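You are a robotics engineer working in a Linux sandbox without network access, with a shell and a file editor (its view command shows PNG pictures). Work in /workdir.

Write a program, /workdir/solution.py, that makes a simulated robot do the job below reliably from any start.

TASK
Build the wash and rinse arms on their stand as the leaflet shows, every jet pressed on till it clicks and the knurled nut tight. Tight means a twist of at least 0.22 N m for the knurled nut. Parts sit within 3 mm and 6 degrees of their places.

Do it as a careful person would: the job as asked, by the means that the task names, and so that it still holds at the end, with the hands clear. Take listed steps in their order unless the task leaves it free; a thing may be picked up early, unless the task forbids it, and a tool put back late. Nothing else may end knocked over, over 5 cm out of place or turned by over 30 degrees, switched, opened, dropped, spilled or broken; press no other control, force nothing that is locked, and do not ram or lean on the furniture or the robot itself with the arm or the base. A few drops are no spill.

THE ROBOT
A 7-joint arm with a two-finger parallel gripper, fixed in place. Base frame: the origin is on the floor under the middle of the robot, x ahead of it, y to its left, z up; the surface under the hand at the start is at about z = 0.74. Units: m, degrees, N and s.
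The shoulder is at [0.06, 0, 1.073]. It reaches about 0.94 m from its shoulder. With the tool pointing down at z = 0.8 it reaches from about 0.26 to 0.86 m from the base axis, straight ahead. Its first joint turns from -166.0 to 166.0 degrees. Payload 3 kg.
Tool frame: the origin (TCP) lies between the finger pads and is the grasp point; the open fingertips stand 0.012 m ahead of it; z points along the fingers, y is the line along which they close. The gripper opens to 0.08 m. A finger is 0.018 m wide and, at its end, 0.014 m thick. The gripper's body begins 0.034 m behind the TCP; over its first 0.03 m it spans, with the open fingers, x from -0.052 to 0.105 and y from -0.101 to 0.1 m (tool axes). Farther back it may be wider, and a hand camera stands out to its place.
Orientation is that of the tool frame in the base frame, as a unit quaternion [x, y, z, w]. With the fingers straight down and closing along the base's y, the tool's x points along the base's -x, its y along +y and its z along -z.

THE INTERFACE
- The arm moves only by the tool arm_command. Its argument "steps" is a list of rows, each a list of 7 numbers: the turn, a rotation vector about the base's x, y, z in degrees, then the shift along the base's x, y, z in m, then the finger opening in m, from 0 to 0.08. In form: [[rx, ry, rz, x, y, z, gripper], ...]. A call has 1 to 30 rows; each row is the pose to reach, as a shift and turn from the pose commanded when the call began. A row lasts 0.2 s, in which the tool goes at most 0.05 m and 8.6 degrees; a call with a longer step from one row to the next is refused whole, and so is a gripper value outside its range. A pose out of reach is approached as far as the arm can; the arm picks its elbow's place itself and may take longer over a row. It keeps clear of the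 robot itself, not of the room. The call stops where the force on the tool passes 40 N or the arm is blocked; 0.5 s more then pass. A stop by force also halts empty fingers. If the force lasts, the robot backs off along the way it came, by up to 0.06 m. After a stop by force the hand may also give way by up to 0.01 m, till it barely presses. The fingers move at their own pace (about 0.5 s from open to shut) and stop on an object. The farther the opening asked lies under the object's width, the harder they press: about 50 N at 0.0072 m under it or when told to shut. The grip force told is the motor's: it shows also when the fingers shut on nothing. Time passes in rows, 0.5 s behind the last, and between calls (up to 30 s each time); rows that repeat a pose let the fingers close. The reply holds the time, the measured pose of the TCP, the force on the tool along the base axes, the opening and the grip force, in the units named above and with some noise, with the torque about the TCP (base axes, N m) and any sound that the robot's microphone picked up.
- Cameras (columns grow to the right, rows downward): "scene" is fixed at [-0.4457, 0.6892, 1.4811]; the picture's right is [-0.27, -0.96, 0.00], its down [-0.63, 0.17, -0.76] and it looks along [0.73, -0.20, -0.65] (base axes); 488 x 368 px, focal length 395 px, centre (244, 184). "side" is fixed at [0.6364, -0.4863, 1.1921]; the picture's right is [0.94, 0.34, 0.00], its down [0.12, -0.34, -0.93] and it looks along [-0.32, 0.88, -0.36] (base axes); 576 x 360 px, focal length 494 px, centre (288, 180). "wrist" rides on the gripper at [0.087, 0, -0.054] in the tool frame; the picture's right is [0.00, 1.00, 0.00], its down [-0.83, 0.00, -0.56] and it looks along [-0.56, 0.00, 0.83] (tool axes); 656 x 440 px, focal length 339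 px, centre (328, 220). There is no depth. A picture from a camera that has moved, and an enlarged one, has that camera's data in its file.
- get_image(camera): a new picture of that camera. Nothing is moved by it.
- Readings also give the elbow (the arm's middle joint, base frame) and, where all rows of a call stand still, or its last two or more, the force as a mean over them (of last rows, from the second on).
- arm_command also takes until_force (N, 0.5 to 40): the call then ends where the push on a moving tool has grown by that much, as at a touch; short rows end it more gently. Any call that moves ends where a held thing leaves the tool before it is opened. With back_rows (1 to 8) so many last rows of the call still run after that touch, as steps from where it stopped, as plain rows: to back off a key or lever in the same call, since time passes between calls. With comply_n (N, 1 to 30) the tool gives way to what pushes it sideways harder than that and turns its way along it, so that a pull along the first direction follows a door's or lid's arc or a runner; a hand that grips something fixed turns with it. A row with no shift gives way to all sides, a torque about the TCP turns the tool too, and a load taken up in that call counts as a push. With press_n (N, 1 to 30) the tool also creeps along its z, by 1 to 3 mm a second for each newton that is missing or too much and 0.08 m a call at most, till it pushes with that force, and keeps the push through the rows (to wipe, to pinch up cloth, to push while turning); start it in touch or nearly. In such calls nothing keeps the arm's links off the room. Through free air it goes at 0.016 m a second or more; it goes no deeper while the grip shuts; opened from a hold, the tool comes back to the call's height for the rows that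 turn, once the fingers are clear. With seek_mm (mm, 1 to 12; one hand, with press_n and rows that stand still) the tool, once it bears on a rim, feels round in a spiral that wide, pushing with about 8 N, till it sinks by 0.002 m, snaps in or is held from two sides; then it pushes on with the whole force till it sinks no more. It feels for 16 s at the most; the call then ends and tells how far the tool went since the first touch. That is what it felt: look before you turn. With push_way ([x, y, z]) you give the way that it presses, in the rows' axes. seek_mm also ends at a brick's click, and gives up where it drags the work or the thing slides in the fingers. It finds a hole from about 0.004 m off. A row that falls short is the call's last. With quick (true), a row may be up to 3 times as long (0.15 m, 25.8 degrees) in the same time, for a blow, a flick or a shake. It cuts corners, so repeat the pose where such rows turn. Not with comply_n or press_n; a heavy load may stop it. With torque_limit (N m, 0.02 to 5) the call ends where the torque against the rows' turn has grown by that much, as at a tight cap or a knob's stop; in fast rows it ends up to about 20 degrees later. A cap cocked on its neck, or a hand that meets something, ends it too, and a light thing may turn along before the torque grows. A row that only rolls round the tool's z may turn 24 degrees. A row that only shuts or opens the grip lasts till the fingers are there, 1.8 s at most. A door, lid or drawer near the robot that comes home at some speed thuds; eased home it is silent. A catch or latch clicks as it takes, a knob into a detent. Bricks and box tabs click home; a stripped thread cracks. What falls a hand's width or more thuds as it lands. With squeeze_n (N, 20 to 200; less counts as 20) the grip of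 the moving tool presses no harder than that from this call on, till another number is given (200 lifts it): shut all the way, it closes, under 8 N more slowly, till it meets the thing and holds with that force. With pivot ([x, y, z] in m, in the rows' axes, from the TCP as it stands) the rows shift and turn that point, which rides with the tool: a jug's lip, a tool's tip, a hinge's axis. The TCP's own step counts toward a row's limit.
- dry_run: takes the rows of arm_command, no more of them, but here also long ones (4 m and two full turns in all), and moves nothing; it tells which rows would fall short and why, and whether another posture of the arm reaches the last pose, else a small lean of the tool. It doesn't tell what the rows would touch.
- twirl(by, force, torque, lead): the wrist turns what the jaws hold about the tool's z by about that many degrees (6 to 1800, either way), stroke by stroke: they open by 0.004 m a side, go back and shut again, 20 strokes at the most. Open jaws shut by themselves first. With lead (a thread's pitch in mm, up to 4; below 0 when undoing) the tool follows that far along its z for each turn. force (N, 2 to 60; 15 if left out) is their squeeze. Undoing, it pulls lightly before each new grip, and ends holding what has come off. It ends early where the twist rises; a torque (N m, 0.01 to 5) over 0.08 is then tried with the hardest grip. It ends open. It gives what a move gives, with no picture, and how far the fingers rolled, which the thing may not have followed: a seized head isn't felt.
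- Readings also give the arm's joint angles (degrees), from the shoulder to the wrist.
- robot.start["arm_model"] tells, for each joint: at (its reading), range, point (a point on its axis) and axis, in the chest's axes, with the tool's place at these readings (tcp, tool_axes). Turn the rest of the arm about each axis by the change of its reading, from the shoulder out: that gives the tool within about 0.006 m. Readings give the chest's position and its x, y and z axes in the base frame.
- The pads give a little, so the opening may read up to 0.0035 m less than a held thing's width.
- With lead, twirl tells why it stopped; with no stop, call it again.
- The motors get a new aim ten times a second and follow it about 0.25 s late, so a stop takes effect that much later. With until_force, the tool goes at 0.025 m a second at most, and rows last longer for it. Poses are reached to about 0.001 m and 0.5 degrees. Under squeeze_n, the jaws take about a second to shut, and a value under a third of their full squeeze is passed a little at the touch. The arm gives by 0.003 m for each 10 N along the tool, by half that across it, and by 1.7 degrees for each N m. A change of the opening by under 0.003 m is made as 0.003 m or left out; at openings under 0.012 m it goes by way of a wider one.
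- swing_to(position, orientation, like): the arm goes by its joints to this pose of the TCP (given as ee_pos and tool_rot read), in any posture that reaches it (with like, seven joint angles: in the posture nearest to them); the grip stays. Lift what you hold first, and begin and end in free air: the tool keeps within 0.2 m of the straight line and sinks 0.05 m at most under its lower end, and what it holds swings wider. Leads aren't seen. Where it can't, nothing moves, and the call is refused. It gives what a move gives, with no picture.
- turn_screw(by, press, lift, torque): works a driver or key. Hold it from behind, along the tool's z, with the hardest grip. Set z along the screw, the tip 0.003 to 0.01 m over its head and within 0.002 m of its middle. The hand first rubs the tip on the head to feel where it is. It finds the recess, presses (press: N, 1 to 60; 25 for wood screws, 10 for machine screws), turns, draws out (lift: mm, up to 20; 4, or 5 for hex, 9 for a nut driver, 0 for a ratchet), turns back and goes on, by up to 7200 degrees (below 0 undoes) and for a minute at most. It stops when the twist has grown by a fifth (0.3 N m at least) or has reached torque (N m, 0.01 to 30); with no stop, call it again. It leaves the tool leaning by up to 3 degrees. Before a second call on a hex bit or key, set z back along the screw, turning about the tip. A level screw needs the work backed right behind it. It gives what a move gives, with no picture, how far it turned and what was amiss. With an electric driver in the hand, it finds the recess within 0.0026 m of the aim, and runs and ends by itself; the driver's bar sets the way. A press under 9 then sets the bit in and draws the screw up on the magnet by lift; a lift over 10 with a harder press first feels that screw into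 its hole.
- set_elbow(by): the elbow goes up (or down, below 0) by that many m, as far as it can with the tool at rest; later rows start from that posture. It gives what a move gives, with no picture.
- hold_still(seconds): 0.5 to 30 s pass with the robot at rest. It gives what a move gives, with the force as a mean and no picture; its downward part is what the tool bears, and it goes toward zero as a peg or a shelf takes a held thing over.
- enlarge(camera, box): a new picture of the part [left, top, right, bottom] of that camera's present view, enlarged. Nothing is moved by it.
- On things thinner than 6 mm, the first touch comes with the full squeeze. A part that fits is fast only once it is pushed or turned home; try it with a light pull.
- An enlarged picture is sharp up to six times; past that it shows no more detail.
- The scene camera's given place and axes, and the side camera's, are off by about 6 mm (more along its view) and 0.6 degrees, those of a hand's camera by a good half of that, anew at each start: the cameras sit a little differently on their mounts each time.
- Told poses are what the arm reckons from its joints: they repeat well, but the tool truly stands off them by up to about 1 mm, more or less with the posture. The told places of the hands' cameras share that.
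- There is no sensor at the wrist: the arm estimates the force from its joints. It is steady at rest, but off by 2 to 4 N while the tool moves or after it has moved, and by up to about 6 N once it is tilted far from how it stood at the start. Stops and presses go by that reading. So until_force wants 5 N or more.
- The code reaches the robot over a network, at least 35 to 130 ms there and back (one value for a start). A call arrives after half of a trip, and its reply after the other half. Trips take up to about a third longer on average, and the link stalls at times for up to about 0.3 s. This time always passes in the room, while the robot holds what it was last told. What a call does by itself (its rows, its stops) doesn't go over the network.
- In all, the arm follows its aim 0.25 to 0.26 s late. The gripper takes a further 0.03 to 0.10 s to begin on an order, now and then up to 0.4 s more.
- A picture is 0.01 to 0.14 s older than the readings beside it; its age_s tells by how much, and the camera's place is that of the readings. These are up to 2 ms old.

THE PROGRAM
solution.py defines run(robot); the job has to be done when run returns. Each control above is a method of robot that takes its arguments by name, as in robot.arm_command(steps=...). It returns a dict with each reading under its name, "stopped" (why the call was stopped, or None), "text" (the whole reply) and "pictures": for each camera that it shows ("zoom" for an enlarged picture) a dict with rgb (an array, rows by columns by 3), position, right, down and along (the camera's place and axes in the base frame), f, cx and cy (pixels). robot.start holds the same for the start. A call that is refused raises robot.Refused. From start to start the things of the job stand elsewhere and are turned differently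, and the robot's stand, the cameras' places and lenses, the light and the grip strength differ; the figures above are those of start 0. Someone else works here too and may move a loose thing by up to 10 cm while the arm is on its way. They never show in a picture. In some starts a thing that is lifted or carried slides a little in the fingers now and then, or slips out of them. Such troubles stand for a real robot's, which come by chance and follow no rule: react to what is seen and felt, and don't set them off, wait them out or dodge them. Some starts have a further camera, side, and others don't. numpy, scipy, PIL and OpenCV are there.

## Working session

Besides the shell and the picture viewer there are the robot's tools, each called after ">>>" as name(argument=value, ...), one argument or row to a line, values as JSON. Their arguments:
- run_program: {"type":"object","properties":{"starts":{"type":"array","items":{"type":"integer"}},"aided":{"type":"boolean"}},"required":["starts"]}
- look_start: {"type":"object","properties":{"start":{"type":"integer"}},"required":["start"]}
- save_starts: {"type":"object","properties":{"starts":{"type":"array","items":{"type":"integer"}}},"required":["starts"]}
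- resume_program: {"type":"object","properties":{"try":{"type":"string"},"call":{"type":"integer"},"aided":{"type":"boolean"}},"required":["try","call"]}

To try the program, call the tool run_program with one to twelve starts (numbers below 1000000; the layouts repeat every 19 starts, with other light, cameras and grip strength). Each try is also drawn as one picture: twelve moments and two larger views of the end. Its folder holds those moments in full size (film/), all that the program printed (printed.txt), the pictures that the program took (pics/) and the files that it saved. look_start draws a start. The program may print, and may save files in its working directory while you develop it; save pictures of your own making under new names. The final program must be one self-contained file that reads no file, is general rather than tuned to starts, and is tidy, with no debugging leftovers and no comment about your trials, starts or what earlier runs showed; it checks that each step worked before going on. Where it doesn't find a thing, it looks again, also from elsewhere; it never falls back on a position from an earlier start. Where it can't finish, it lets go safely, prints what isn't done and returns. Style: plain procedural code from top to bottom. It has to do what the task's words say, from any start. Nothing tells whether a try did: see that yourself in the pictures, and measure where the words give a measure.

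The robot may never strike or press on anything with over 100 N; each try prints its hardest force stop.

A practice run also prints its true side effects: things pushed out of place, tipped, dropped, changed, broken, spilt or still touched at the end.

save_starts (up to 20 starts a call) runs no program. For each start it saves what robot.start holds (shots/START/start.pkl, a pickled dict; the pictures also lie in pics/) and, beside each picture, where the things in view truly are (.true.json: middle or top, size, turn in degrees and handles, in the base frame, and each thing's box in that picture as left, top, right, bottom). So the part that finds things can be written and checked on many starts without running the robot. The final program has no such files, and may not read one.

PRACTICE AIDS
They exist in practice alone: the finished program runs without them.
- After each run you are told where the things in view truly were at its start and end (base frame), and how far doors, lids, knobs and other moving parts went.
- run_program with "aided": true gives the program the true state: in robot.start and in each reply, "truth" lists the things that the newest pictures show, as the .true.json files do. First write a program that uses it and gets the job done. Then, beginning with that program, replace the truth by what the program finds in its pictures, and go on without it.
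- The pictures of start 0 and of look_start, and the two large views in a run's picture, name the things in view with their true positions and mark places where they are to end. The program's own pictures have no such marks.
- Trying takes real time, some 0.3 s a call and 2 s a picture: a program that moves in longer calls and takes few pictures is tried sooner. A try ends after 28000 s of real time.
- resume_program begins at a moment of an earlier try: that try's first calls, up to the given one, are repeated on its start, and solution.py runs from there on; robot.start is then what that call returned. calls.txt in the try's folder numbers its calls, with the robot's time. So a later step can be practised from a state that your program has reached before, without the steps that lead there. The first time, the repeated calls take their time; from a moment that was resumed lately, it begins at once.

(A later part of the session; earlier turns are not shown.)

View /workdir/tmp/m_scene_0.png

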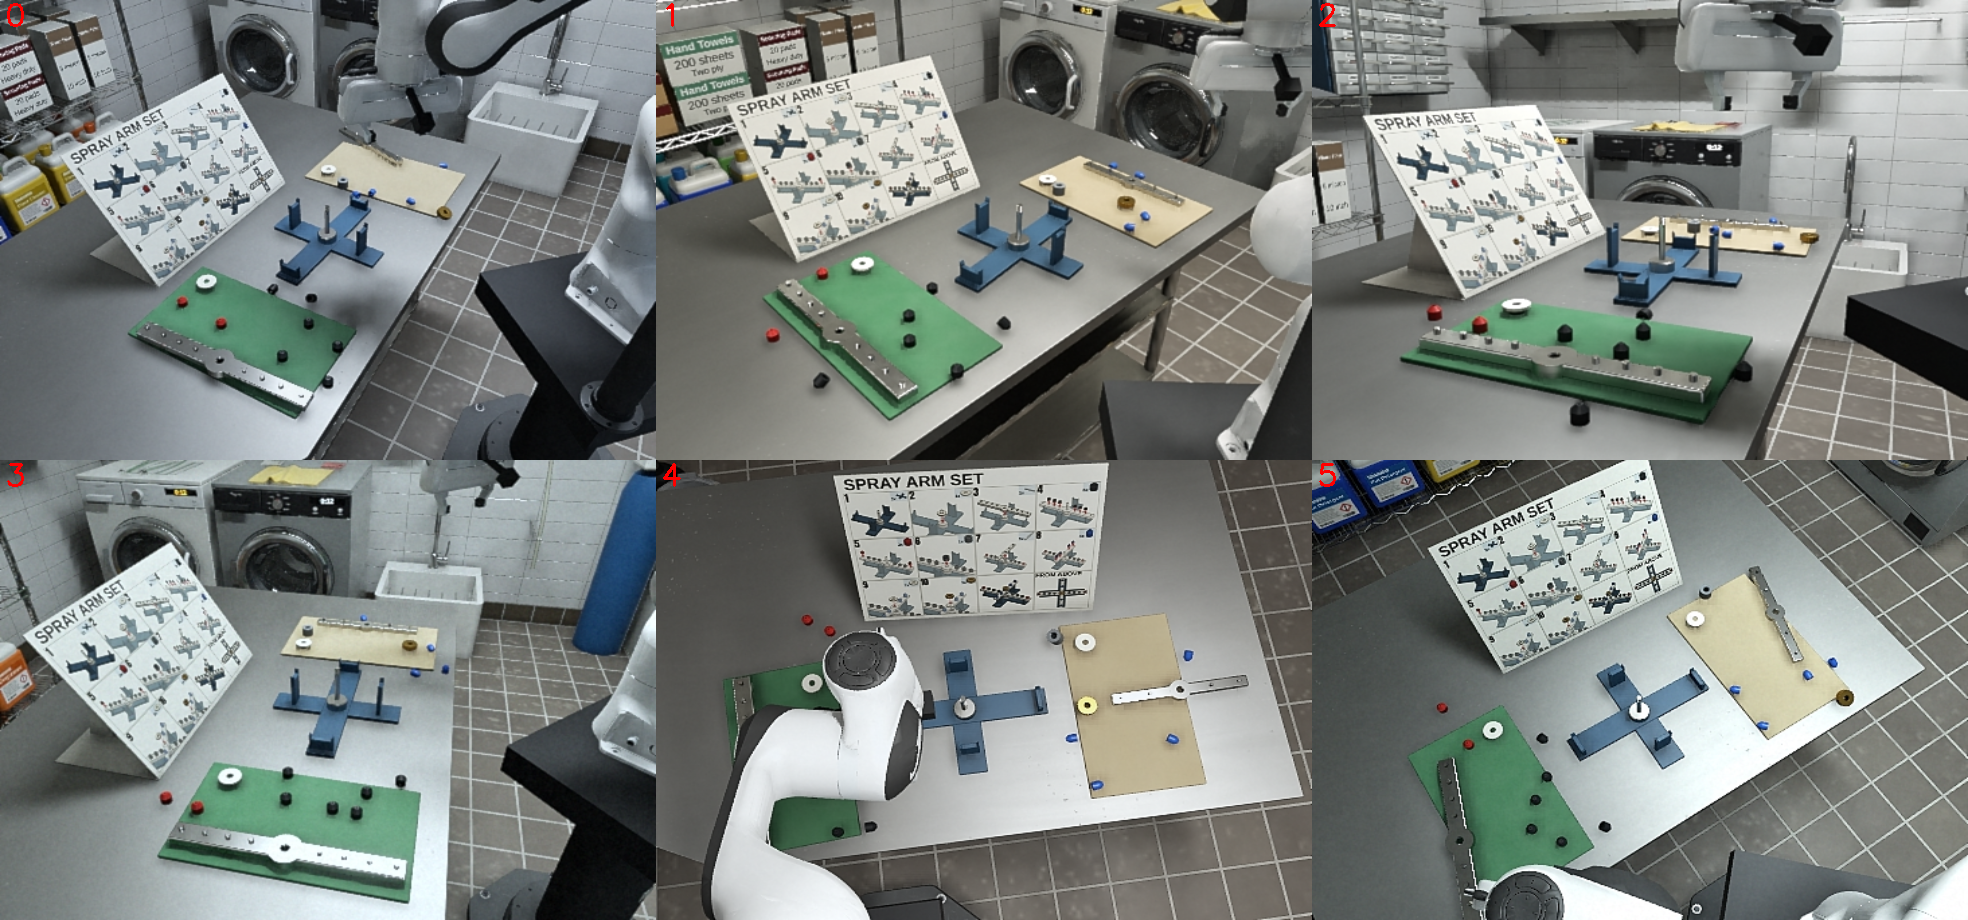

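View /workdir/tmp/m_wrist_0.png

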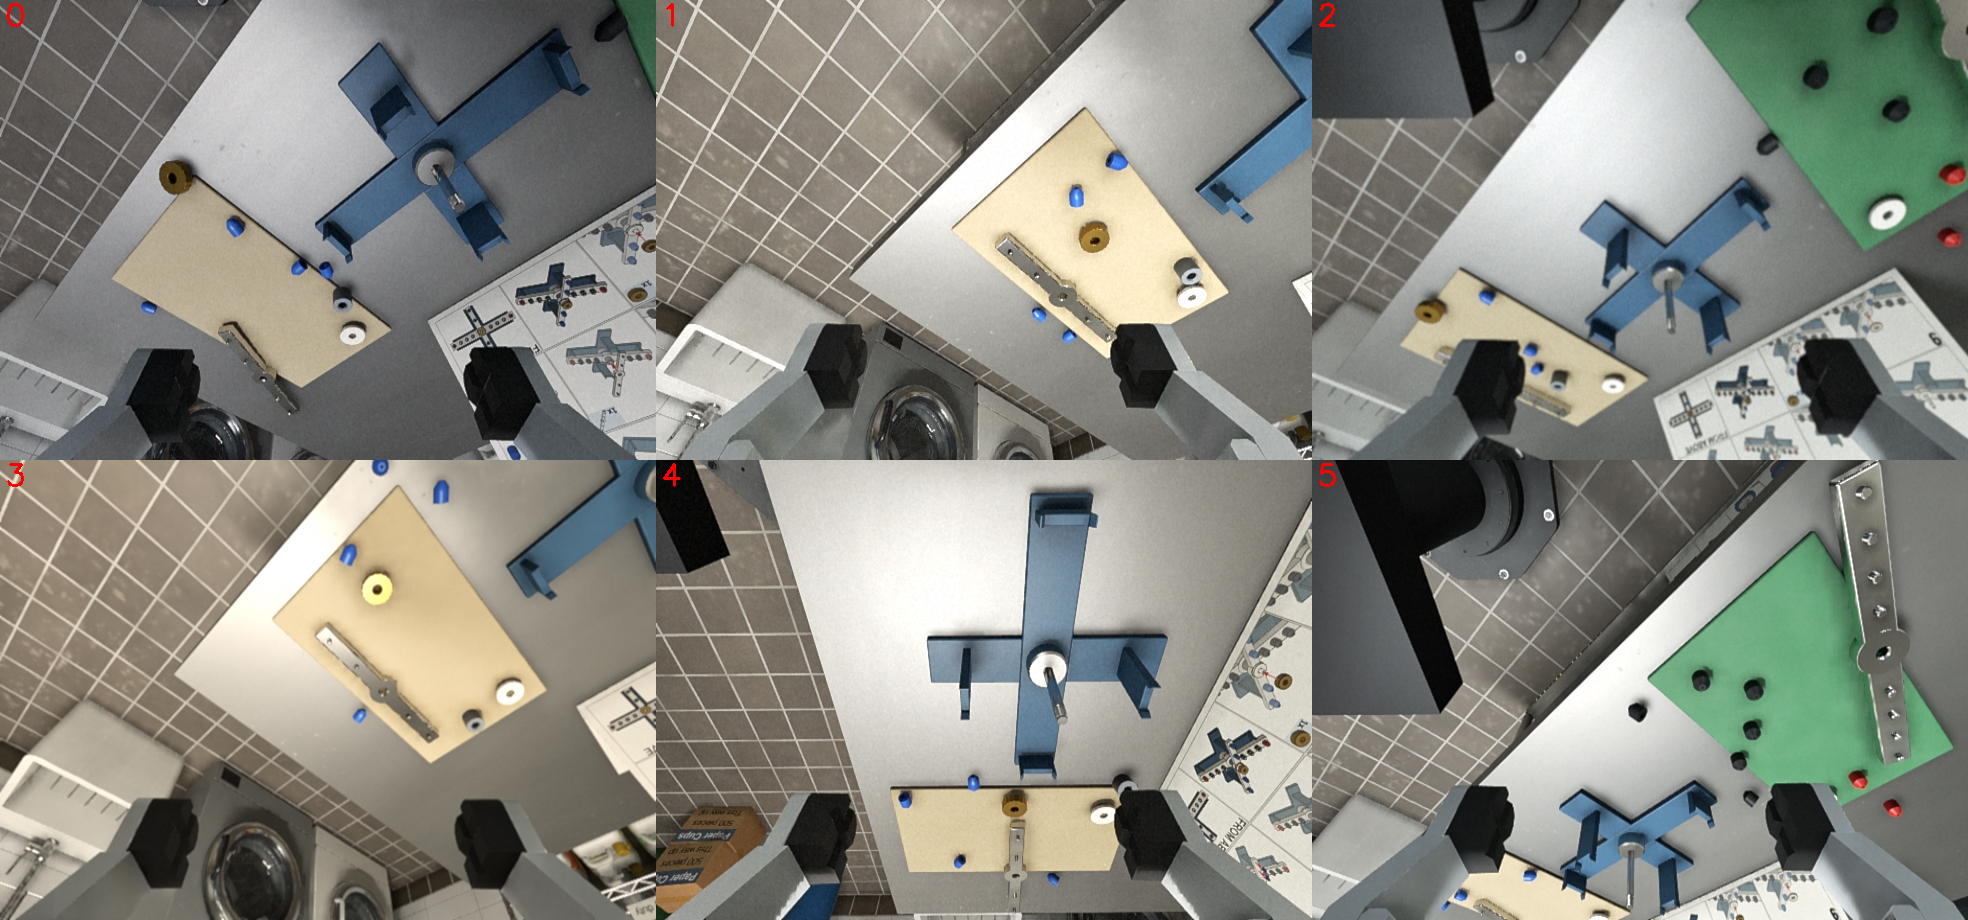

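View /workdir/tmp/m_scene_1.png

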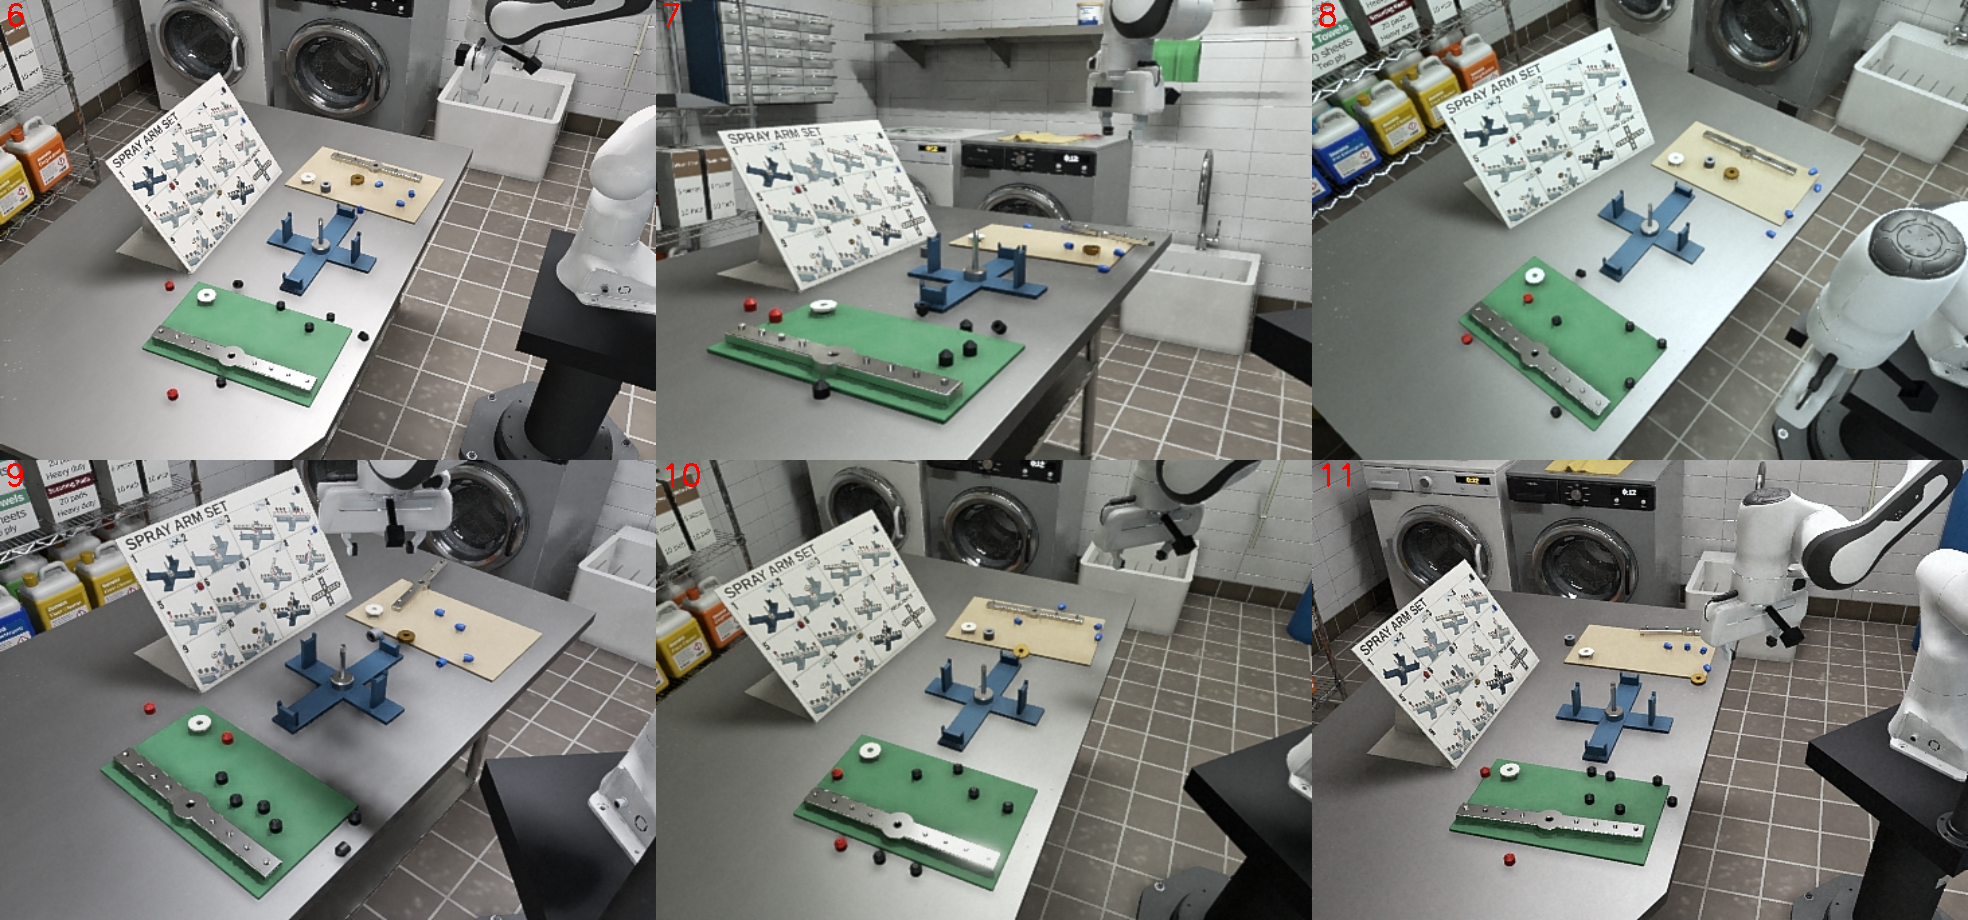

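View /workdir/tmp/m_scene_2.png

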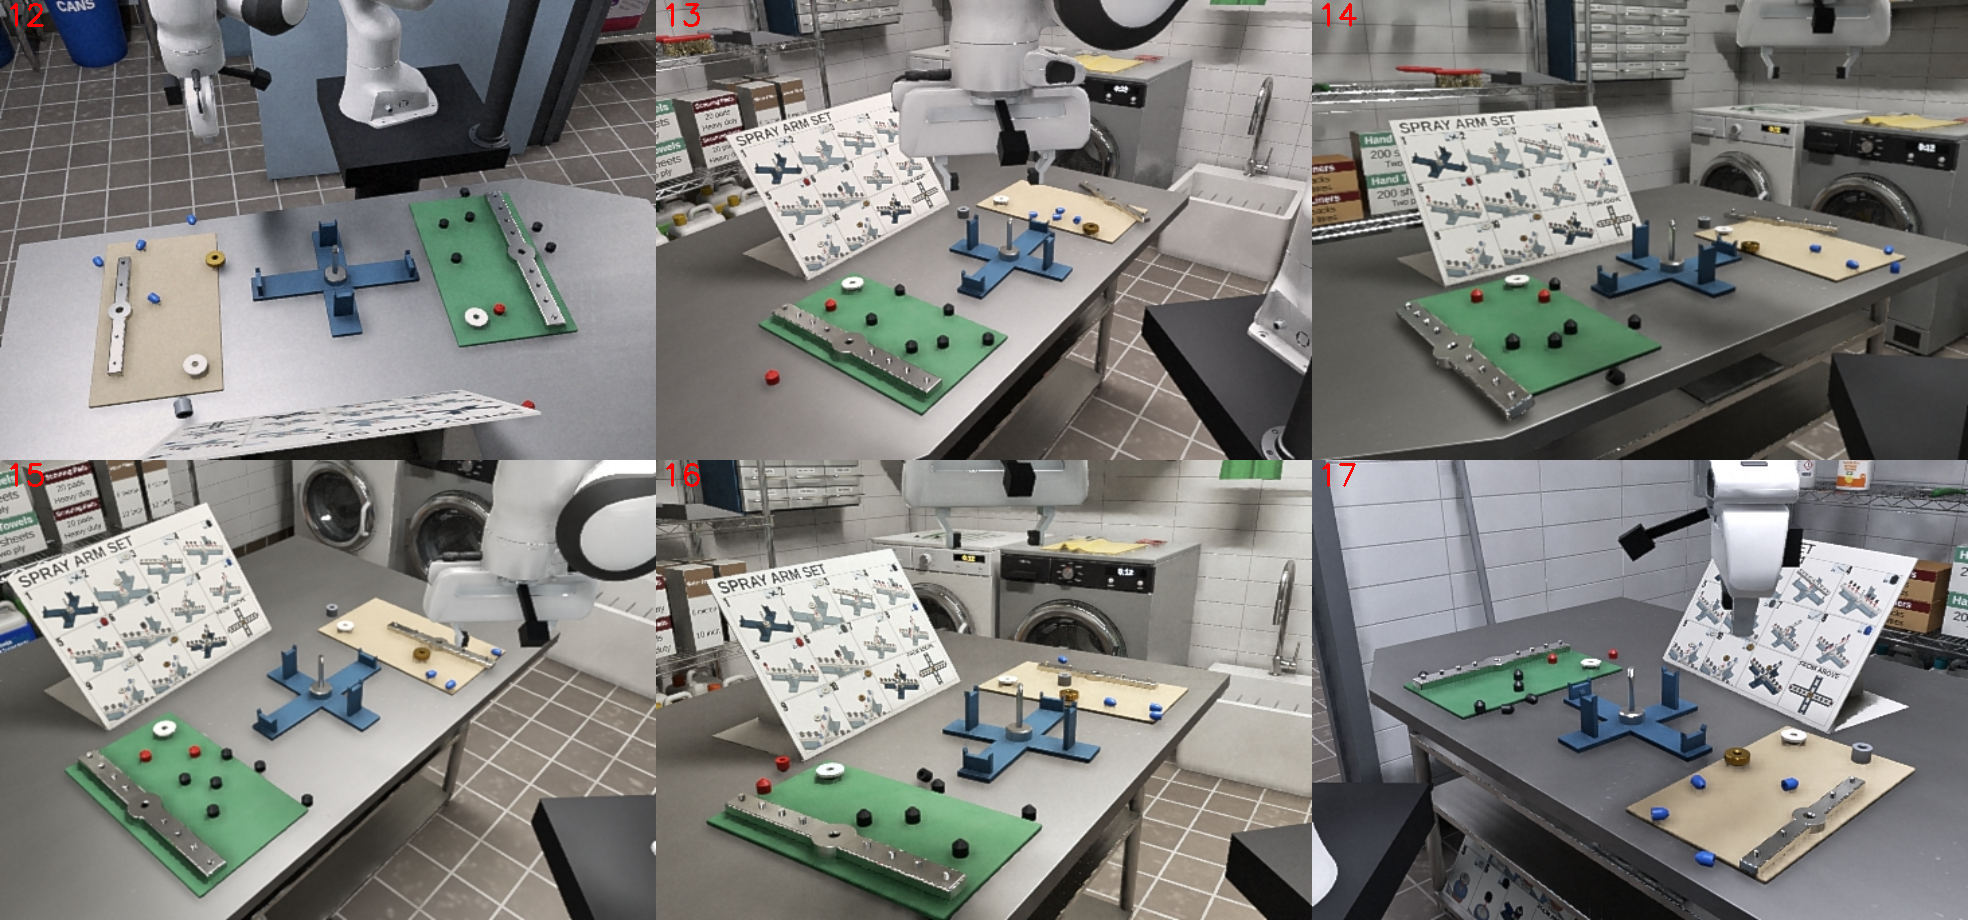

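```bash
cd /workdir; cat > truths.py <<'E'
import json,glob,numpy as np
def load(s):
    out={}
    for f in glob.glob(f'shots/{s}/pics/*.true.json'):
        for t in json.load(open(f))['things']:
            out[(t['name'],tuple(t['centre']))]=t
    return list(out.values())
if __name__=='__main__':
  for s in range(19):
    T=load(s)
    st=[t for t in T if 'stand' in t['name']][0]
    print('START',s,'stand',st['centre'],st['yaw'],'r=%.2f az=%.0f'%(np.hypot(st['centre'][0]-.06,st['centre'][1]),np.degrees(np.arctan2(st['centre'][1],st['centre'][0]-.06))),len(T))
    a=np.radians(st['yaw']);R=np.array([[np.cos(a),np.sin(a)],[-np.sin(a),np.cos(a)]])
    row=[]
    for t in sorted(T,key=lambda t:t['name']):
        if t is st: continue
        p=R@(np.array(t['centre'][:2])-st['centre'][:2])
        row.append('%s(%.0f,%.0f,z%.0f,t%d,r%.0f)'%(t['name'].split()[0][:5],p[0]*1e3,p[1]*1e3,(t['centre'][2]-.74)*1e3,t['tilt'],100*np.hypot(t['centre'][0]-.06,t['centre'][1])))
    print('   ',' '.join(row))
E
python3 truths.py
```

```text
START 0 stand [0.333, 0.476, 0.792] -48.0 r=0.55 az=60 16
    black(-300,-106,z17,t0,r63) black(-235,-170,z17,t0,r54) black(-299,-193,z9,t0,r57) black(-218,-101,z17,t0,r57) black(-159,-69,z9,t132,r56) black(-177,6,z9,t90,r63) blue(200,3,z16,t90,r53) blue(179,36,z8,t90,r56) long(-364,-31,z20,t0,r73) red(-297,119,z17,t0,r79) red(-299,25,z17,t0,r72) short(394,119,z18,t7,r68) space(190,78,z19,t0,r60) thrus(-235,115,z18,t0,r76) thrus(224,140,z18,t0,r66)
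START 1 stand [0.478, 0.327, 0.792] -36.0 r=0.53 az=38 16
    black(-428,16,z9,t131,r60) black(-262,14,z17,t0,r54) black(-184,-106,z9,t131,r41) black(-306,-117,z17,t0,r42) black(-302,-25,z17,t0,r51) black(-183,39,z9,t0,r55) blue(403,25,z8,t90,r77) blue(394,-44,z8,t90,r71) long(-354,62,z20,t0,r61) red(-410,144,z9,t0,r71) red(-270,200,z17,t0,r72) short(342,-48,z18,t0,r67) space(217,52,z19,t0,r67) thrus(-214,166,z18,t0,r68) thrus(240,94,z18,t0,r72)
START 2 stand [0.348, 0.416, 0.792] -41.0 r=0.51 az=55 16
    black(-250,-52,z17,t0,r54) black(-310,-47,z17,t0,r58) black(-182,-33,z9,t90,r53) black(-430,-51,z9,t0,r66) black(-299,-175,z9,t0,r48) black(-284,30,z17,t0,r63) blue(411,-121,z8,t90,r52) blue(185,-156,z16,t90,r37) long(-354,10,z20,t0,r66) red(-259,224,z9,t0,r79) red(-292,137,z17,t0,r73) short(342,-39,z18,t0,r54) space(270,15,z19,t0,r56) thrus(-224,126,z18,t0,r69) thrus(224,90,z18,t0,r62)
START 3 stand [0.413, 0.404, 0.792] -45.0 r=0.54 az=49 16
    black(-267,-83,z17,t0,r54) black(-262,24,z17,t0,r63) black(-206,37,z17,t0,r62) black(-177,-139,z9,t90,r45) black(-223,-92,z17,t0,r51) black(-265,-47,z17,t0,r57) blue(400,12,z8,t90,r66) blue(262,-162,z16,t90,r44) long(-358,-3,z20,t0,r66) red(-308,146,z17,t0,r76) red(-293,205,z9,t0,r81) short(345,-3,z18,t0,r62) space(285,128,z19,t0,r71) thrus(-237,122,z18,t0,r71) thrus(224,122,z18,t0,r68)
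START 4 stand [0.249, 0.548, 0.792] 0.0 r=0.58 az=71 16
    black(-274,-120,z17,t0,r44) black(-239,-195,z17,t0,r36) black(-183,-192,z9,t90,r36) black(-326,-74,z17,t0,r49) black(-214,-68,z17,t0,r48) black(-270,-15,z17,t0,r54) blue(411,52,z8,t125,r85) blue(204,-171,z16,t90,r54) long(-375,-45,z20,t0,r54) red(-265,223,z9,t0,r77) red(-225,194,z9,t0,r74) short(379,-14,z18,t0,r78) space(180,121,z15,t24,r76) thrus(-262,88,z18,t0,r64) thrus(231,102,z18,t0,r77)
START 5 stand [0.389, 0.434, 0.792] -46.0 r=0.54 az=53 16
    black(-249,-50,z17,t0,r59) black(-180,51,z9,t131,r65) black(-282,-95,z17,t0,r57) black(-170,-160,z9,t131,r46) black(-249,-144,z17,t0,r52) black(-211,-21,z17,t0,r59) blue(183,-54,z16,t90,r49) blue(321,-103,z16,t90,r50) long(-397,-49,z20,t0,r69) red(-311,213,z9,t0,r85) red(-303,113,z17,t0,r76) short(357,49,z18,t0,r65) space(266,167,z19,t0,r73) thrus(-250,114,z18,t0,r73) thrus(209,122,z18,t0,r67)
START 6 stand [0.605, 0.152, 0.792] -92.0 r=0.57 az=16 16
    black(-169,103,z9,t131,r73) black(-193,-7,z17,t0,r65) black(-196,-184,z9,t132,r51) black(-400,0,z9,t0,r79) black(-221,-83,z17,t0,r60) black(-174,-105,z9,t0,r55) blue(172,-18,z9,t0,r52) blue(276,-20,z16,t90,r53) long(-350,8,z20,t0,r76) red(-458,61,z9,t0,r87) red(-232,227,z9,t0,r87) short(347,16,z18,t0,r58) space(209,87,z19,t0,r63) thrus(-233,137,z18,t0,r79) thrus(229,145,z18,t0,r69)
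START 7 stand [0.516, -0.375, 0.792] -135.0 r=0.59 az=-39 16
    black(-402,-30,z9,t0,r72) black(-250,-127,z17,t0,r55) black(-160,0,z9,t180,r63) black(-286,-115,z17,t0,r58) black(-180,-82,z9,t0,r56) black(-163,-125,z9,t131,r51) blue(168,-170,z8,t90,r43) blue(265,-69,z16,t90,r56) long(-353,-5,z20,t0,r71) red(-261,233,z9,t0,r88) red(-287,154,z17,t0,r82) short(403,-103,z17,t7,r60) space(103,161,z11,t0,r75) thrus(-231,120,z18,t0,r76) thrus(230,120,z18,t0,r73)
START 8 stand [0.651, 0.143, 0.792] -86.0 r=0.61 az=14 16
    black(-309,-168,z17,t0,r60) black(-284,15,z17,t0,r73) black(-169,48,z9,t131,r70) black(-214,-170,z17,t0,r53) black(-419,-96,z9,t0,r72) black(-218,-103,z17,t0,r59) blue(137,-212,z8,t90,r39) blue(205,-219,z16,t90,r39) long(-360,-1,z20,t0,r76) red(-404,127,z9,t0,r89) red(-276,91,z17,t0,r79) short(336,-55,z18,t0,r59) space(250,2,z19,t0,r62) thrus(-230,115,z18,t0,r79) thrus(218,73,z18,t0,r68)
START 9 stand [0.354, 0.42, 0.792] -47.0 r=0.51 az=55 16
    black(-209,-210,z9,t0,r43) black(-296,-143,z17,t0,r54) black(-285,-108,z17,t0,r56) black(-263,-233,z9,t90,r46) black(-289,-21,z17,t0,r62) black(-303,-70,z17,t0,r60) blue(307,10,z16,t90,r55) blue(178,-88,z8,t90,r42) long(-355,-34,z20,t0,r66) red(-265,195,z9,t0,r79) red(-228,37,z17,t0,r63) short(379,107,z18,t0,r67) space(159,57,z12,t90,r56) thrus(-237,95,z18,t0,r69) thrus(223,110,z18,t0,r62)
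START 10 stand [0.464, 0.48, 0.792] -48.0 r=0.63 az=50 16
    black(-384,-73,z9,t0,r72) black(-231,-149,z17,t0,r57) black(-228,-88,z17,t0,r62) black(-191,-40,z17,t0,r64) black(-231,16,z17,t0,r71) black(-390,-15,z9,t0,r77) blue(355,-133,z16,t90,r56) blue(306,-144,z16,t90,r53) long(-337,-14,z20,t0,r74) red(-396,50,z9,t0,r83) red(-288,136,z17,t0,r84) short(351,27,z18,t0,r70) space(208,83,z19,t0,r71) thrus(-220,115,z18,t0,r80) thrus(218,140,z18,t0,r77)
START 11 stand [0.427, 0.51, 0.792] -44.0 r=0.63 az=54 16
    black(-274,-83,z17,t0,r65) black(-185,-130,z17,t0,r56) black(-228,-166,z9,t0,r56) black(-192,-43,z17,t0,r64) black(-187,-7,z17,t0,r67) black(-260,-24,z17,t0,r69) blue(314,-138,z16,t90,r53) blue(230,-160,z16,t90,r48) long(-332,24,z20,t0,r77) red(-420,61,z9,t0,r85) red(-232,185,z17,t0,r87) short(407,-84,z17,t10,r62) space(300,194,z11,t0,r84) thrus(-219,142,z18,t0,r82) thrus(241,134,z18,t0,r77)
START 12 stand [0.244, 0.512, 0.792] -2.0 r=0.54 az=70 16
    black(-394,-69,z9,t0,r50) black(-288,-184,z9,t90,r36) black(-219,-11,z17,t0,r51) black(-398,-15,z9,t0,r55) black(-273,-109,z17,t0,r42) black(-221,-99,z17,t0,r42) blue(337,-129,z16,t90,r64) blue(307,1,z16,t90,r70) long(-333,-1,z20,t0,r54) red(-239,290,z9,t0,r81) red(-255,112,z17,t0,r64) short(363,19,z18,t0,r75) space(262,214,z12,t90,r85) thrus(-211,124,z18,t0,r64) thrus(242,145,z18,t0,r78)
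START 13 stand [0.354, 0.406, 0.792] -40.0 r=0.50 az=54 16
    black(-285,-43,z17,t0,r56) black(-210,-3,z17,t0,r55) black(-293,86,z17,t0,r67) black(-317,-10,z17,t0,r60) black(-203,101,z17,t0,r65) black(-246,-96,z17,t0,r49) blue(218,-51,z16,t90,r48) blue(192,41,z16,t90,r56) long(-361,69,z20,t0,r69) red(-460,120,z9,t0,r79) red(-295,170,z17,t0,r75) short(357,-80,z18,t0,r53) space(134,187,z11,t0,r69) thrus(-228,183,z18,t0,r73) thrus(230,143,z18,t0,r67)
START 14 stand [0.424, 0.426, 0.792] -45.0 r=0.56 az=49 16
    black(-283,-228,z9,t131,r47) black(-336,-87,z17,t0,r61) black(-294,-116,z17,t0,r56) black(-191,52,z17,t0,r65) black(-175,-121,z9,t0,r49) black(-257,-95,z17,t0,r55) blue(269,-83,z16,t90,r53) blue(357,-175,z16,t90,r50) long(-400,-62,z18,t15,r67) red(-304,81,z17,t0,r73) red(-228,19,z17,t0,r64) short(374,83,z18,t0,r72) space(252,181,z11,t0,r77) thrus(-229,99,z18,t0,r71) thrus(227,101,z18,t0,r68)
START 15 stand [0.426, 0.535, 0.792] -46.0 r=0.65 az=56 16
    black(-222,-5,z17,t0,r72) black(-273,-44,z17,t0,r72) black(-200,-59,z9,t0,r66) black(-200,-164,z9,t0,r58) black(-301,-2,z17,t0,r77) black(-312,-85,z17,t0,r71) blue(427,68,z8,t90,r76) blue(180,-157,z16,t90,r48) long(-375,-11,z20,t0,r80) red(-313,84,z17,t0,r85) red(-254,37,z17,t0,r77) short(286,-59,z18,t0,r60) space(242,197,z11,t0,r84) thrus(-255,116,z18,t0,r84) thrus(205,125,z18,t0,r76)
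START 16 stand [0.469, 0.38, 0.792] -41.0 r=0.56 az=43 16
    black(-277,6,z17,t0,r60) black(-198,-106,z9,t0,r47) black(-312,-78,z17,t0,r54) black(-172,55,z9,t132,r62) black(-308,53,z17,t0,r66) black(-190,26,z9,t0,r60) blue(432,99,z8,t90,r82) blue(212,-154,z16,t90,r48) long(-362,49,z20,t0,r68) red(-237,246,z9,t180,r82) red(-303,213,z17,t0,r81) short(341,-3,z18,t0,r68) space(278,36,z19,t0,r68) thrus(-232,167,z18,t0,r74) thrus(229,130,z18,t0,r74)
START 17 stand [0.416, 0.402, 0.792] -48.0 r=0.54 az=48 16
    black(-280,-27,z17,t0,r61) black(-167,-116,z9,t94,r48) black(-404,-149,z9,t0,r60) black(-231,-57,z17,t0,r56) black(-193,-150,z17,t0,r46) black(-179,-62,z9,t90,r53) blue(287,14,z16,t90,r59) blue(211,-70,z16,t90,r49) long(-361,-22,z20,t0,r66) red(-283,191,z9,t0,r80) red(-317,71,z17,t0,r71) short(351,-38,z18,t0,r57) space(300,149,z19,t0,r72) thrus(-246,109,z18,t0,r71) thrus(204,128,z18,t0,r68)
START 18 stand [0.499, 0.347, 0.792] -53.0 r=0.56 az=38 16
    black(-391,-166,z9,t0,r56) black(-415,-107,z9,t131,r62) black(-197,-28,z17,t0,r57) black(-220,-108,z17,t0,r51) black(-173,39,z9,t90,r63) black(-276,-213,z17,t0,r45) blue(275,-70,z16,t90,r56) blue(332,-160,z16,t90,r51) long(-353,-73,z20,t0,r61) red(-455,-11,z9,t0,r72) red(-325,72,z17,t0,r72) short(397,36,z18,t8,r71) space(254,201,z11,t0,r80) thrus(-249,68,z18,t0,r68) thrus(221,127,z18,t0,r72)
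```

```bash
cd /workdir; cat > solution.py <<'E'
import numpy as np, cv2
def run(robot):
    print([m for m in dir(robot) if not m.startswith('_')])
    for box in ([50,75,250,275],):
        pass
    r=robot.enlarge(camera='side',box=[335,55,495,215])
    print(r['text']); print({k:(v if k!='rgb' else v.shape) for k,v in r['pictures']['zoom'].items()})
    r=robot.enlarge(camera='scene',box=[20,70,220,240])
    print({k:(v if k!='rgb' else v.shape) for k,v in r['pictures']['zoom'].items()})
    for box in ([30,80,130,160],[110,80,210,160],[50,150,150,230],[120,140,220,220]):
        r=robot.enlarge(camera='scene',box=box)
        print({k:(v if k!='rgb' else v.shape) for k,v in r['pictures']['zoom'].items()})
    r=robot.arm_command(steps=[[0,0,0,0,0,0.01,0.08]])
    print(r['text'], r.keys(), r['pictures'].keys())
    r=robot.get_image(camera='wrist')
    print(r['text'], r.keys(), r['pictures'].keys())
    r=robot.dry_run(steps=[[0,0,0,0.3,0,0.01,0.08],[0,0,0,0.9,0,0.01,0.08]])
    print(r['text'], r.keys())
E
```

```text
(no output)
```

>>> run_program(
  starts=[2],
)

```text
start 2: the program ran to its end; ended at 1 s after 9 calls; force stops 0; side effects: none; picture: runs/002_start2/film.png
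truly, at the start (base frame, m): spray arm stand middle [0.348, 0.416, 0.792], turned -41.0 degrees; thrust washer middle [0.262, 0.658, 0.758], turned -45.0 degrees; long wash arm middle [0.087, 0.656, 0.76], turned 45.0 degrees; spacer bush middle [0.562, 0.25, 0.759], turned 146.0 degrees; short rinse arm middle [0.58, 0.162, 0.758], turned 47.0 degrees; thrust washer middle [0.576, 0.337, 0.758], turned -43.0 degrees; black wash jet middle [0.125, 0.541, 0.757], turned 55.0 degrees; black wash jet middle [0.083, 0.584, 0.757], turned -29.0 degrees; black wash jet middle [0.189, 0.511, 0.749], turned 41.0 degrees; black wash jet middle [-0.01, 0.659, 0.749], turned 171.0 degrees; black wash jet middle [0.007, 0.48, 0.749], turned 69.0 degrees; black wash jet middle [0.154, 0.625, 0.757], turned -162.0 degrees; red drive jet middle [0.3, 0.755, 0.749], turned -161.0 degrees; red drive jet middle [0.217, 0.711, 0.757], turned 65.0 degrees; blue rinse jet middle [0.579, 0.055, 0.748], turned 60.0 degrees; blue rinse jet middle [0.385, 0.177, 0.756], turned 42.0 degrees
truly, at the end (base frame, m): spray arm stand middle [0.348, 0.416, 0.792], turned -41.0 degrees; thrust washer middle [0.262, 0.658, 0.758], turned -45.0 degrees; long wash arm middle [0.087, 0.656, 0.76], turned 45.0 degrees; spacer bush middle [0.562, 0.25, 0.759], turned 146.0 degrees; short rinse arm middle [0.58, 0.162, 0.758], turned 47.0 degrees; thrust washer middle [0.576, 0.337, 0.758], turned -43.0 degrees; black wash jet middle [0.125, 0.541, 0.757], turned 55.0 degrees; black wash jet middle [0.083, 0.584, 0.757], turned -29.0 degrees; black wash jet middle [0.189, 0.511, 0.749], turned 41.0 degrees; black wash jet middle [-0.01, 0.659, 0.749], turned 171.0 degrees; black wash jet middle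 [0.007, 0.48, 0.749], turned 69.0 degrees; black wash jet middle [0.154, 0.625, 0.757], turned -162.0 degrees; red drive jet middle [0.3, 0.755, 0.749], turned -161.0 degrees; red drive jet middle [0.217, 0.711, 0.757], turned 65.0 degrees; blue rinse jet middle [0.579, 0.055, 0.748], turned 60.0 degrees; blue rinse jet middle [0.385, 0.177, 0.756], turned 42.0 degrees
position': array([ 0.6029, -0.4677,  1.0568]), 'right': array([0.9554, 0.2952, 0.    ]), 'down': array([ 0.0733, -0.2374, -0.9686]), 'along': array([-0.2859,  0.9255, -0.2485]), 'f': 1043.3, 'cx': 2.2, 'cy': 281.2, 'age_s': 0.055, 'rgb': (360, 576, 3)}
{'position': array([-0.4907,  0.7975,  1.0568]), 'right': array([-0.3832, -0.9237,  0.    ]), 'down': array([-0.2321,  0.0963, -0.9679]), 'along': array([ 0.894 , -0.3709, -0.2513]), 'f': 1016.0, 'cx': 512.4, 'cy': 246.8, 'age_s': 0.073, 'rgb': (368, 488, 3)}
{'position': array([-0.4907,  0.7975,  1.0568]), 'right': array([-0.3832, -0.9237,  0.    ]), 'down': array([-0.2321,  0.0963, -0.9679]), 'along': array([ 0.894 , -0.3709, -0.2513]), 'f': 2158.9, 'cx': 998.4, 'cy': 478.4, 'age_s': 0.047, 'rgb': (368, 488, 3)}
{'position': array([-0.4907,  0.7975,  1.0568]), 'right': array([-0.3832, -0.9237,  0.    ]), 'down': array([-0.2321,  0.0963, -0.9679]), 'along': array([ 0.894 , -0.3709, -0.2513]), 'f': 2158.9, 'cx': 630.4, 'cy': 478.4, 'age_s': 0.097, 'rgb': (368, 488, 3)}
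{'position': array([-0.4907,  0.7975,  1.0568]), 'right': array([-0.3832, -0.9237,  0.    ]), 'down': array([-0.2321,  0.0963, -0.9679]), 'along': array([ 0.894 , -0.3709, -0.2513]), 'f': 2158.9, 'cx': 906.4, 'cy': 156.4, 'age_s': 0.091, 'rgb': (368, 488, 3)}
{'position': array([-0.4907,  0.7975,  1.0568]), 'right': array([-0.3832, -0.9237,  0.    ]), 'down': array([-0.2321,  0.0963, -0.9679]), 'along': array([ 0.894 , -0.3709, -0.2513]), 'f': 2158.9, 'cx': 584.4, 'cy': 202.4, 'age_s': 0.084, 'rgb': (368, 488, 3)}
time_s: 1.1
ee_pos: [0.1437, 0.3894, 1.0423]
tool_rot: [-0.001, 1.0, 0.0, 0.0]
wrist_force: [0.3, -0.2, -0.6]
wrist_torque: [-0.06, 0.05, -0.11]
width: 0.08
grip_force: 0.2
joint angles: [76.0, -24.2, 1.8, 148.1, 0.9, 56.1, 77.1]
elbow: [0.0439, -0.0519, 1.395]
joints allow a turn about the tool's z of: [70.0, -330.0]
chest position: [0.0002, 0.0, 1.0731]
chest axes: [[1.0, 0.0, 0.0], [0.0, 1.0, 0.0], [0.0, 0.0, 1.0]] dict_keys(['stopped', 'text', 'time_s', 'ee_pos', 'tool_rot', 'wrist_force', 'wrist_torque', 'width', 'grip_force', 'joint angles', 'elbow', "joints allow a turn about the tool's z of", 'chest position', 'chest axes', 'pictures']) dict_keys([])
taken dict_keys(['stopped', 'text', 'taken', 'pictures']) dict_keys(['wrist'])
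would fall short: row 2 (row 2: the arm is stretched; short by 0.305 m and 0.0 degrees; no clear posture reaches the last pose from here) dict_keys(['stopped', 'text', 'would fall short', 'pictures'])
```

```bash
cd /workdir; ls runs/002_start2 runs/002_start2/pics; cat runs/002_start2/calls.txt; head -c 1200 runs/002_start2/printed.txt; cat > mont.py <<'E'
import sys,cv2,numpy as np
# usage: mont.py out cols scale files...
out,cols,sc=sys.argv[1],int(sys.argv[2]),float(sys.argv[3])
ims=[cv2.imread(f) for f in sys.argv[4:]]
h=max(i.shape[0] for i in ims);w=max(i.shape[1] for i in ims)
g=[]
for i,f in zip(ims,sys.argv[4:]):
    c=np.zeros((h,w,3),np.uint8);c[:i.shape[0],:i.shape[1]]=i
    c=cv2.resize(c,None,fx=sc,fy=sc,interpolation=cv2.INTER_AREA if sc<1 else cv2.INTER_CUBIC)
    cv2.putText(c,f.split('/')[-1][:-4],(3,14),0,0.45,(0,255,255),1)
    g.append(c)
while len(g)%cols: g.append(np.zeros_like(g[0]))
cv2.imwrite(out,np.vstack([np.hstack(g[k:k+cols]) for k in range(0,len(g),cols)]))
E
python3 mont.py tmp/a.png 3 1 runs/002_start2/pics/*zoom*.png
```

```text
runs/002_start2:
calls.txt
film
film.png
pics
printed.txt
solution.py

runs/002_start2/pics:
000_scene.json
000_scene.png
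000_side.json
000_side.png
000_wrist.json
000_wrist.png
001_zoom.json
001_zoom.png
002_zoom.json
002_zoom.png
003_zoom.json
003_zoom.png
004_zoom.json
004_zoom.png
005_zoom.json
005_zoom.png
006_zoom.json
006_zoom.png
008_wrist.json
008_wrist.png
1 0.1 s enlarge
2 0.1 s enlarge
3 0.2 s enlarge
4 0.2 s enlarge
5 0.3 s enlarge
6 0.3 s enlarge
7 1.1 s arm_command
8 1.1 s get_image
9 1.2 s dry_run
['Refused', 'start']
2.25 times; it has an f, cx and cy of its own
{'position': array([ 0.6029, -0.4677,  1.0568]), 'right': array([0.9554, 0.2952, 0.    ]), 'down': array([ 0.0733, -0.2374, -0.9686]), 'along': array([-0.2859,  0.9255, -0.2485]), 'f': 1043.3, 'cx': 2.2, 'cy': 281.2, 'age_s': 0.055, 'rgb': (360, 576, 3)}
{'position': array([-0.4907,  0.7975,  1.0568]), 'right': array([-0.3832, -0.9237,  0.    ]), 'down': array([-0.2321,  0.0963, -0.9679]), 'along': array([ 0.894 , -0.3709, -0.2513]), 'f': 1016.0, 'cx': 512.4, 'cy': 246.8, 'age_s': 0.073, 'rgb': (368, 488, 3)}
{'position': array([-0.4907,  0.7975,  1.0568]), 'right': array([-0.3832, -0.9237,  0.    ]), 'down': array([-0.2321,  0.0963, -0.9679]), 'along': array([ 0.894 , -0.3709, -0.2513]), 'f': 2158.9, 'cx': 998.4, 'cy': 478.4, 'age_s': 0.047, 'rgb': (368, 488, 3)}
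{'position': array([-0.4907,  0.7975,  1.0568]), 'right': array([-0.3832, -0.9237,  0.    ]), 'down': array([-0.2321,  0.0963, -0.9679]), 'along': array([ 0.894 , -0.3709, -0.2513]), 'f': 2158.9, 'cx': 630.4, 'cy': 478.4, 'age_s': 0.097, 'rgb': (368, 488, 3)}
{'position': array([-0.4907,  0.7975,  1.0568]), 'right': array([-0.3832, -0.9237,  0.    ]), 'dow
```

View /workdir/tmp/a.png

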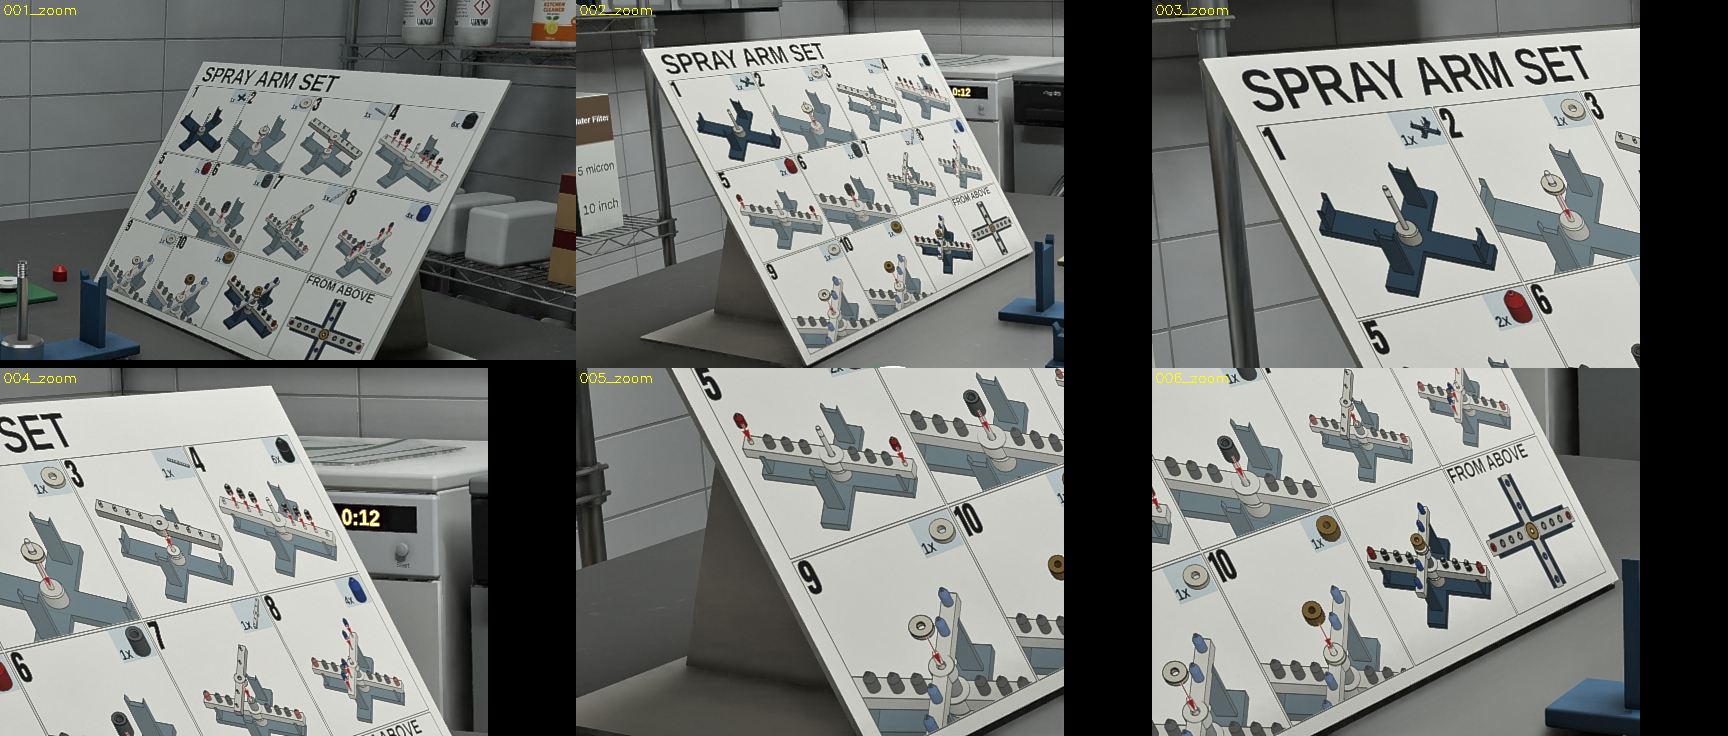

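```bash
cd /workdir; mkdir -p dev; cat > dev/base0.py <<'E'
import numpy as np, cv2, pickle
from scipy.spatial.transform import Rotation as Rot
CAM=np.array([0.087,0,-0.054]); ALONG=np.array([-0.563,0,0.8264])
def down(yaw,tilt=0):
    a=np.radians(yaw)
    R=np.array([[np.cos(a),np.sin(a),0],[np.sin(a),-np.cos(a),0],[0,0,-1.]])
    return R@Rot.from_euler('y',tilt,degrees=True).as_matrix()
def swing(robot,p,R,**k):
    return robot.swing_to(position=[float(x) for x in p],orientation=[float(x) for x in Rot.from_matrix(R).as_quat()],**k)
def lookat(robot,P,d,R):
    p=np.array(P)-d*R@ALONG-R@CAM
    return swing(robot,p,R)
def proj(c,P):
    v=np.array(P)-c['position']; z=v@c['along']
    return np.array([c['cx']+c['f']*(v@c['right'])/z,c['cy']+c['f']*(v@c['down'])/z])
def zoom(robot,c,P,k):
    u,v=proj(c,P); w,h=656/k/2,440/k/2
    u=min(max(u,w),656-w); v=min(max(v,h),440-h)
    return robot.enlarge(camera='wrist',box=[float(u-w),float(v-h),float(u+w),float(v+h)])['pictures']['zoom']
E
cat > dev/x1.py <<'E'
def run(robot):
    S=np.array([0.348,0.416,0.74]); a=np.radians(-41); ex=np.array([np.cos(a),np.sin(a),0]); ey=np.array([-np.sin(a),np.cos(a),0]); ez=np.array([0,0,1.])
    R=down(-41-90,-15)
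    r=lookat(robot,S+0.28*ey+0.12*ez,0.36,R); print(r['text'])
    c=robot.get_image(camera='wrist')['pictures']['wrist']
    for j in range(3):
        for i in range(4):
            u=130+i*100; v=90+j*95
            robot.enlarge(camera='wrist',box=[u-20,v-10,u+130,v+105])
E
cat dev/base0.py dev/x1.py > solution.py
```

```text
(no output)
```

>>> run_program(
  starts=[2],
)

```text
start 2: the program ran to its end; ended at 3 s after 14 calls; force stops 0; side effects: none; picture: runs/003_start2/film.png
truly, at the start (base frame, m): spray arm stand middle [0.348, 0.416, 0.792], turned -41.0 degrees; thrust washer middle [0.262, 0.658, 0.758], turned -45.0 degrees; long wash arm middle [0.087, 0.656, 0.76], turned 45.0 degrees; spacer bush middle [0.562, 0.25, 0.759], turned 146.0 degrees; short rinse arm middle [0.58, 0.162, 0.758], turned 47.0 degrees; thrust washer middle [0.576, 0.337, 0.758], turned -43.0 degrees; black wash jet middle [0.125, 0.541, 0.757], turned 55.0 degrees; black wash jet middle [0.083, 0.584, 0.757], turned -29.0 degrees; black wash jet middle [0.189, 0.511, 0.749], turned 41.0 degrees; black wash jet middle [-0.01, 0.659, 0.749], turned 171.0 degrees; black wash jet middle [0.007, 0.48, 0.749], turned 69.0 degrees; black wash jet middle [0.154, 0.625, 0.757], turned -162.0 degrees; red drive jet middle [0.3, 0.755, 0.749], turned -161.0 degrees; red drive jet middle [0.217, 0.711, 0.757], turned 65.0 degrees; blue rinse jet middle [0.579, 0.055, 0.748], turned 60.0 degrees; blue rinse jet middle [0.385, 0.177, 0.756], turned 42.0 degrees
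truly, at the end (base frame, m): spray arm stand middle [0.348, 0.416, 0.792], turned -41.0 degrees; thrust washer middle [0.262, 0.658, 0.758], turned -45.0 degrees; long wash arm middle [0.087, 0.656, 0.76], turned 45.0 degrees; spacer bush middle [0.562, 0.25, 0.759], turned 146.0 degrees; short rinse arm middle [0.58, 0.162, 0.758], turned 47.0 degrees; thrust washer middle [0.576, 0.337, 0.758], turned -43.0 degrees; black wash jet middle [0.125, 0.541, 0.757], turned 55.0 degrees; black wash jet middle [0.083, 0.584, 0.757], turned -29.0 degrees; black wash jet middle [0.189, 0.511, 0.749], turned 41.0 degrees; black wash jet middle [-0.01, 0.659, 0.749], turned 171.0 degrees; black wash jet middle [0.007, 0.48, 0.749], turned 69.0 degrees; black wash jet middle [0.154, 0.625, 0.757], turned -162.0 degrees; red drive jet middle [0.3, 0.755, 0.749], turned -161.0 degrees; red drive jet middle [0.217, 0.711, 0.757], turned 65.0 degrees; blue rinse jet middle [0.579, 0.055, 0.748], turned 60.0 degrees; blue rinse jet middle [0.385, 0.177, 0.756], turned 42.0 degrees
time_s: 2.4
ee_pos: [0.4179, 0.4952, 1.065]
tool_rot: [-0.41, 0.903, 0.054, 0.12]
wrist_force: [1.3, 1.5, 0.2]
wrist_torque: [-0.43, 0.31, -0.09]
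width: 0.08
grip_force: 0.0
joint angles: [52.2, 4.2, 2.2, 118.8, -2.4, 42.0, 7.1]
elbow: [0.1222, 0.0852, 1.3821]
chest position: [0.0003, 0.0, 1.0731]
chest axes: [[1.0, -0.0001, 0.0], [0.0001, 1.0, 0.0], [0.0, 0.0, 1.0]]
```

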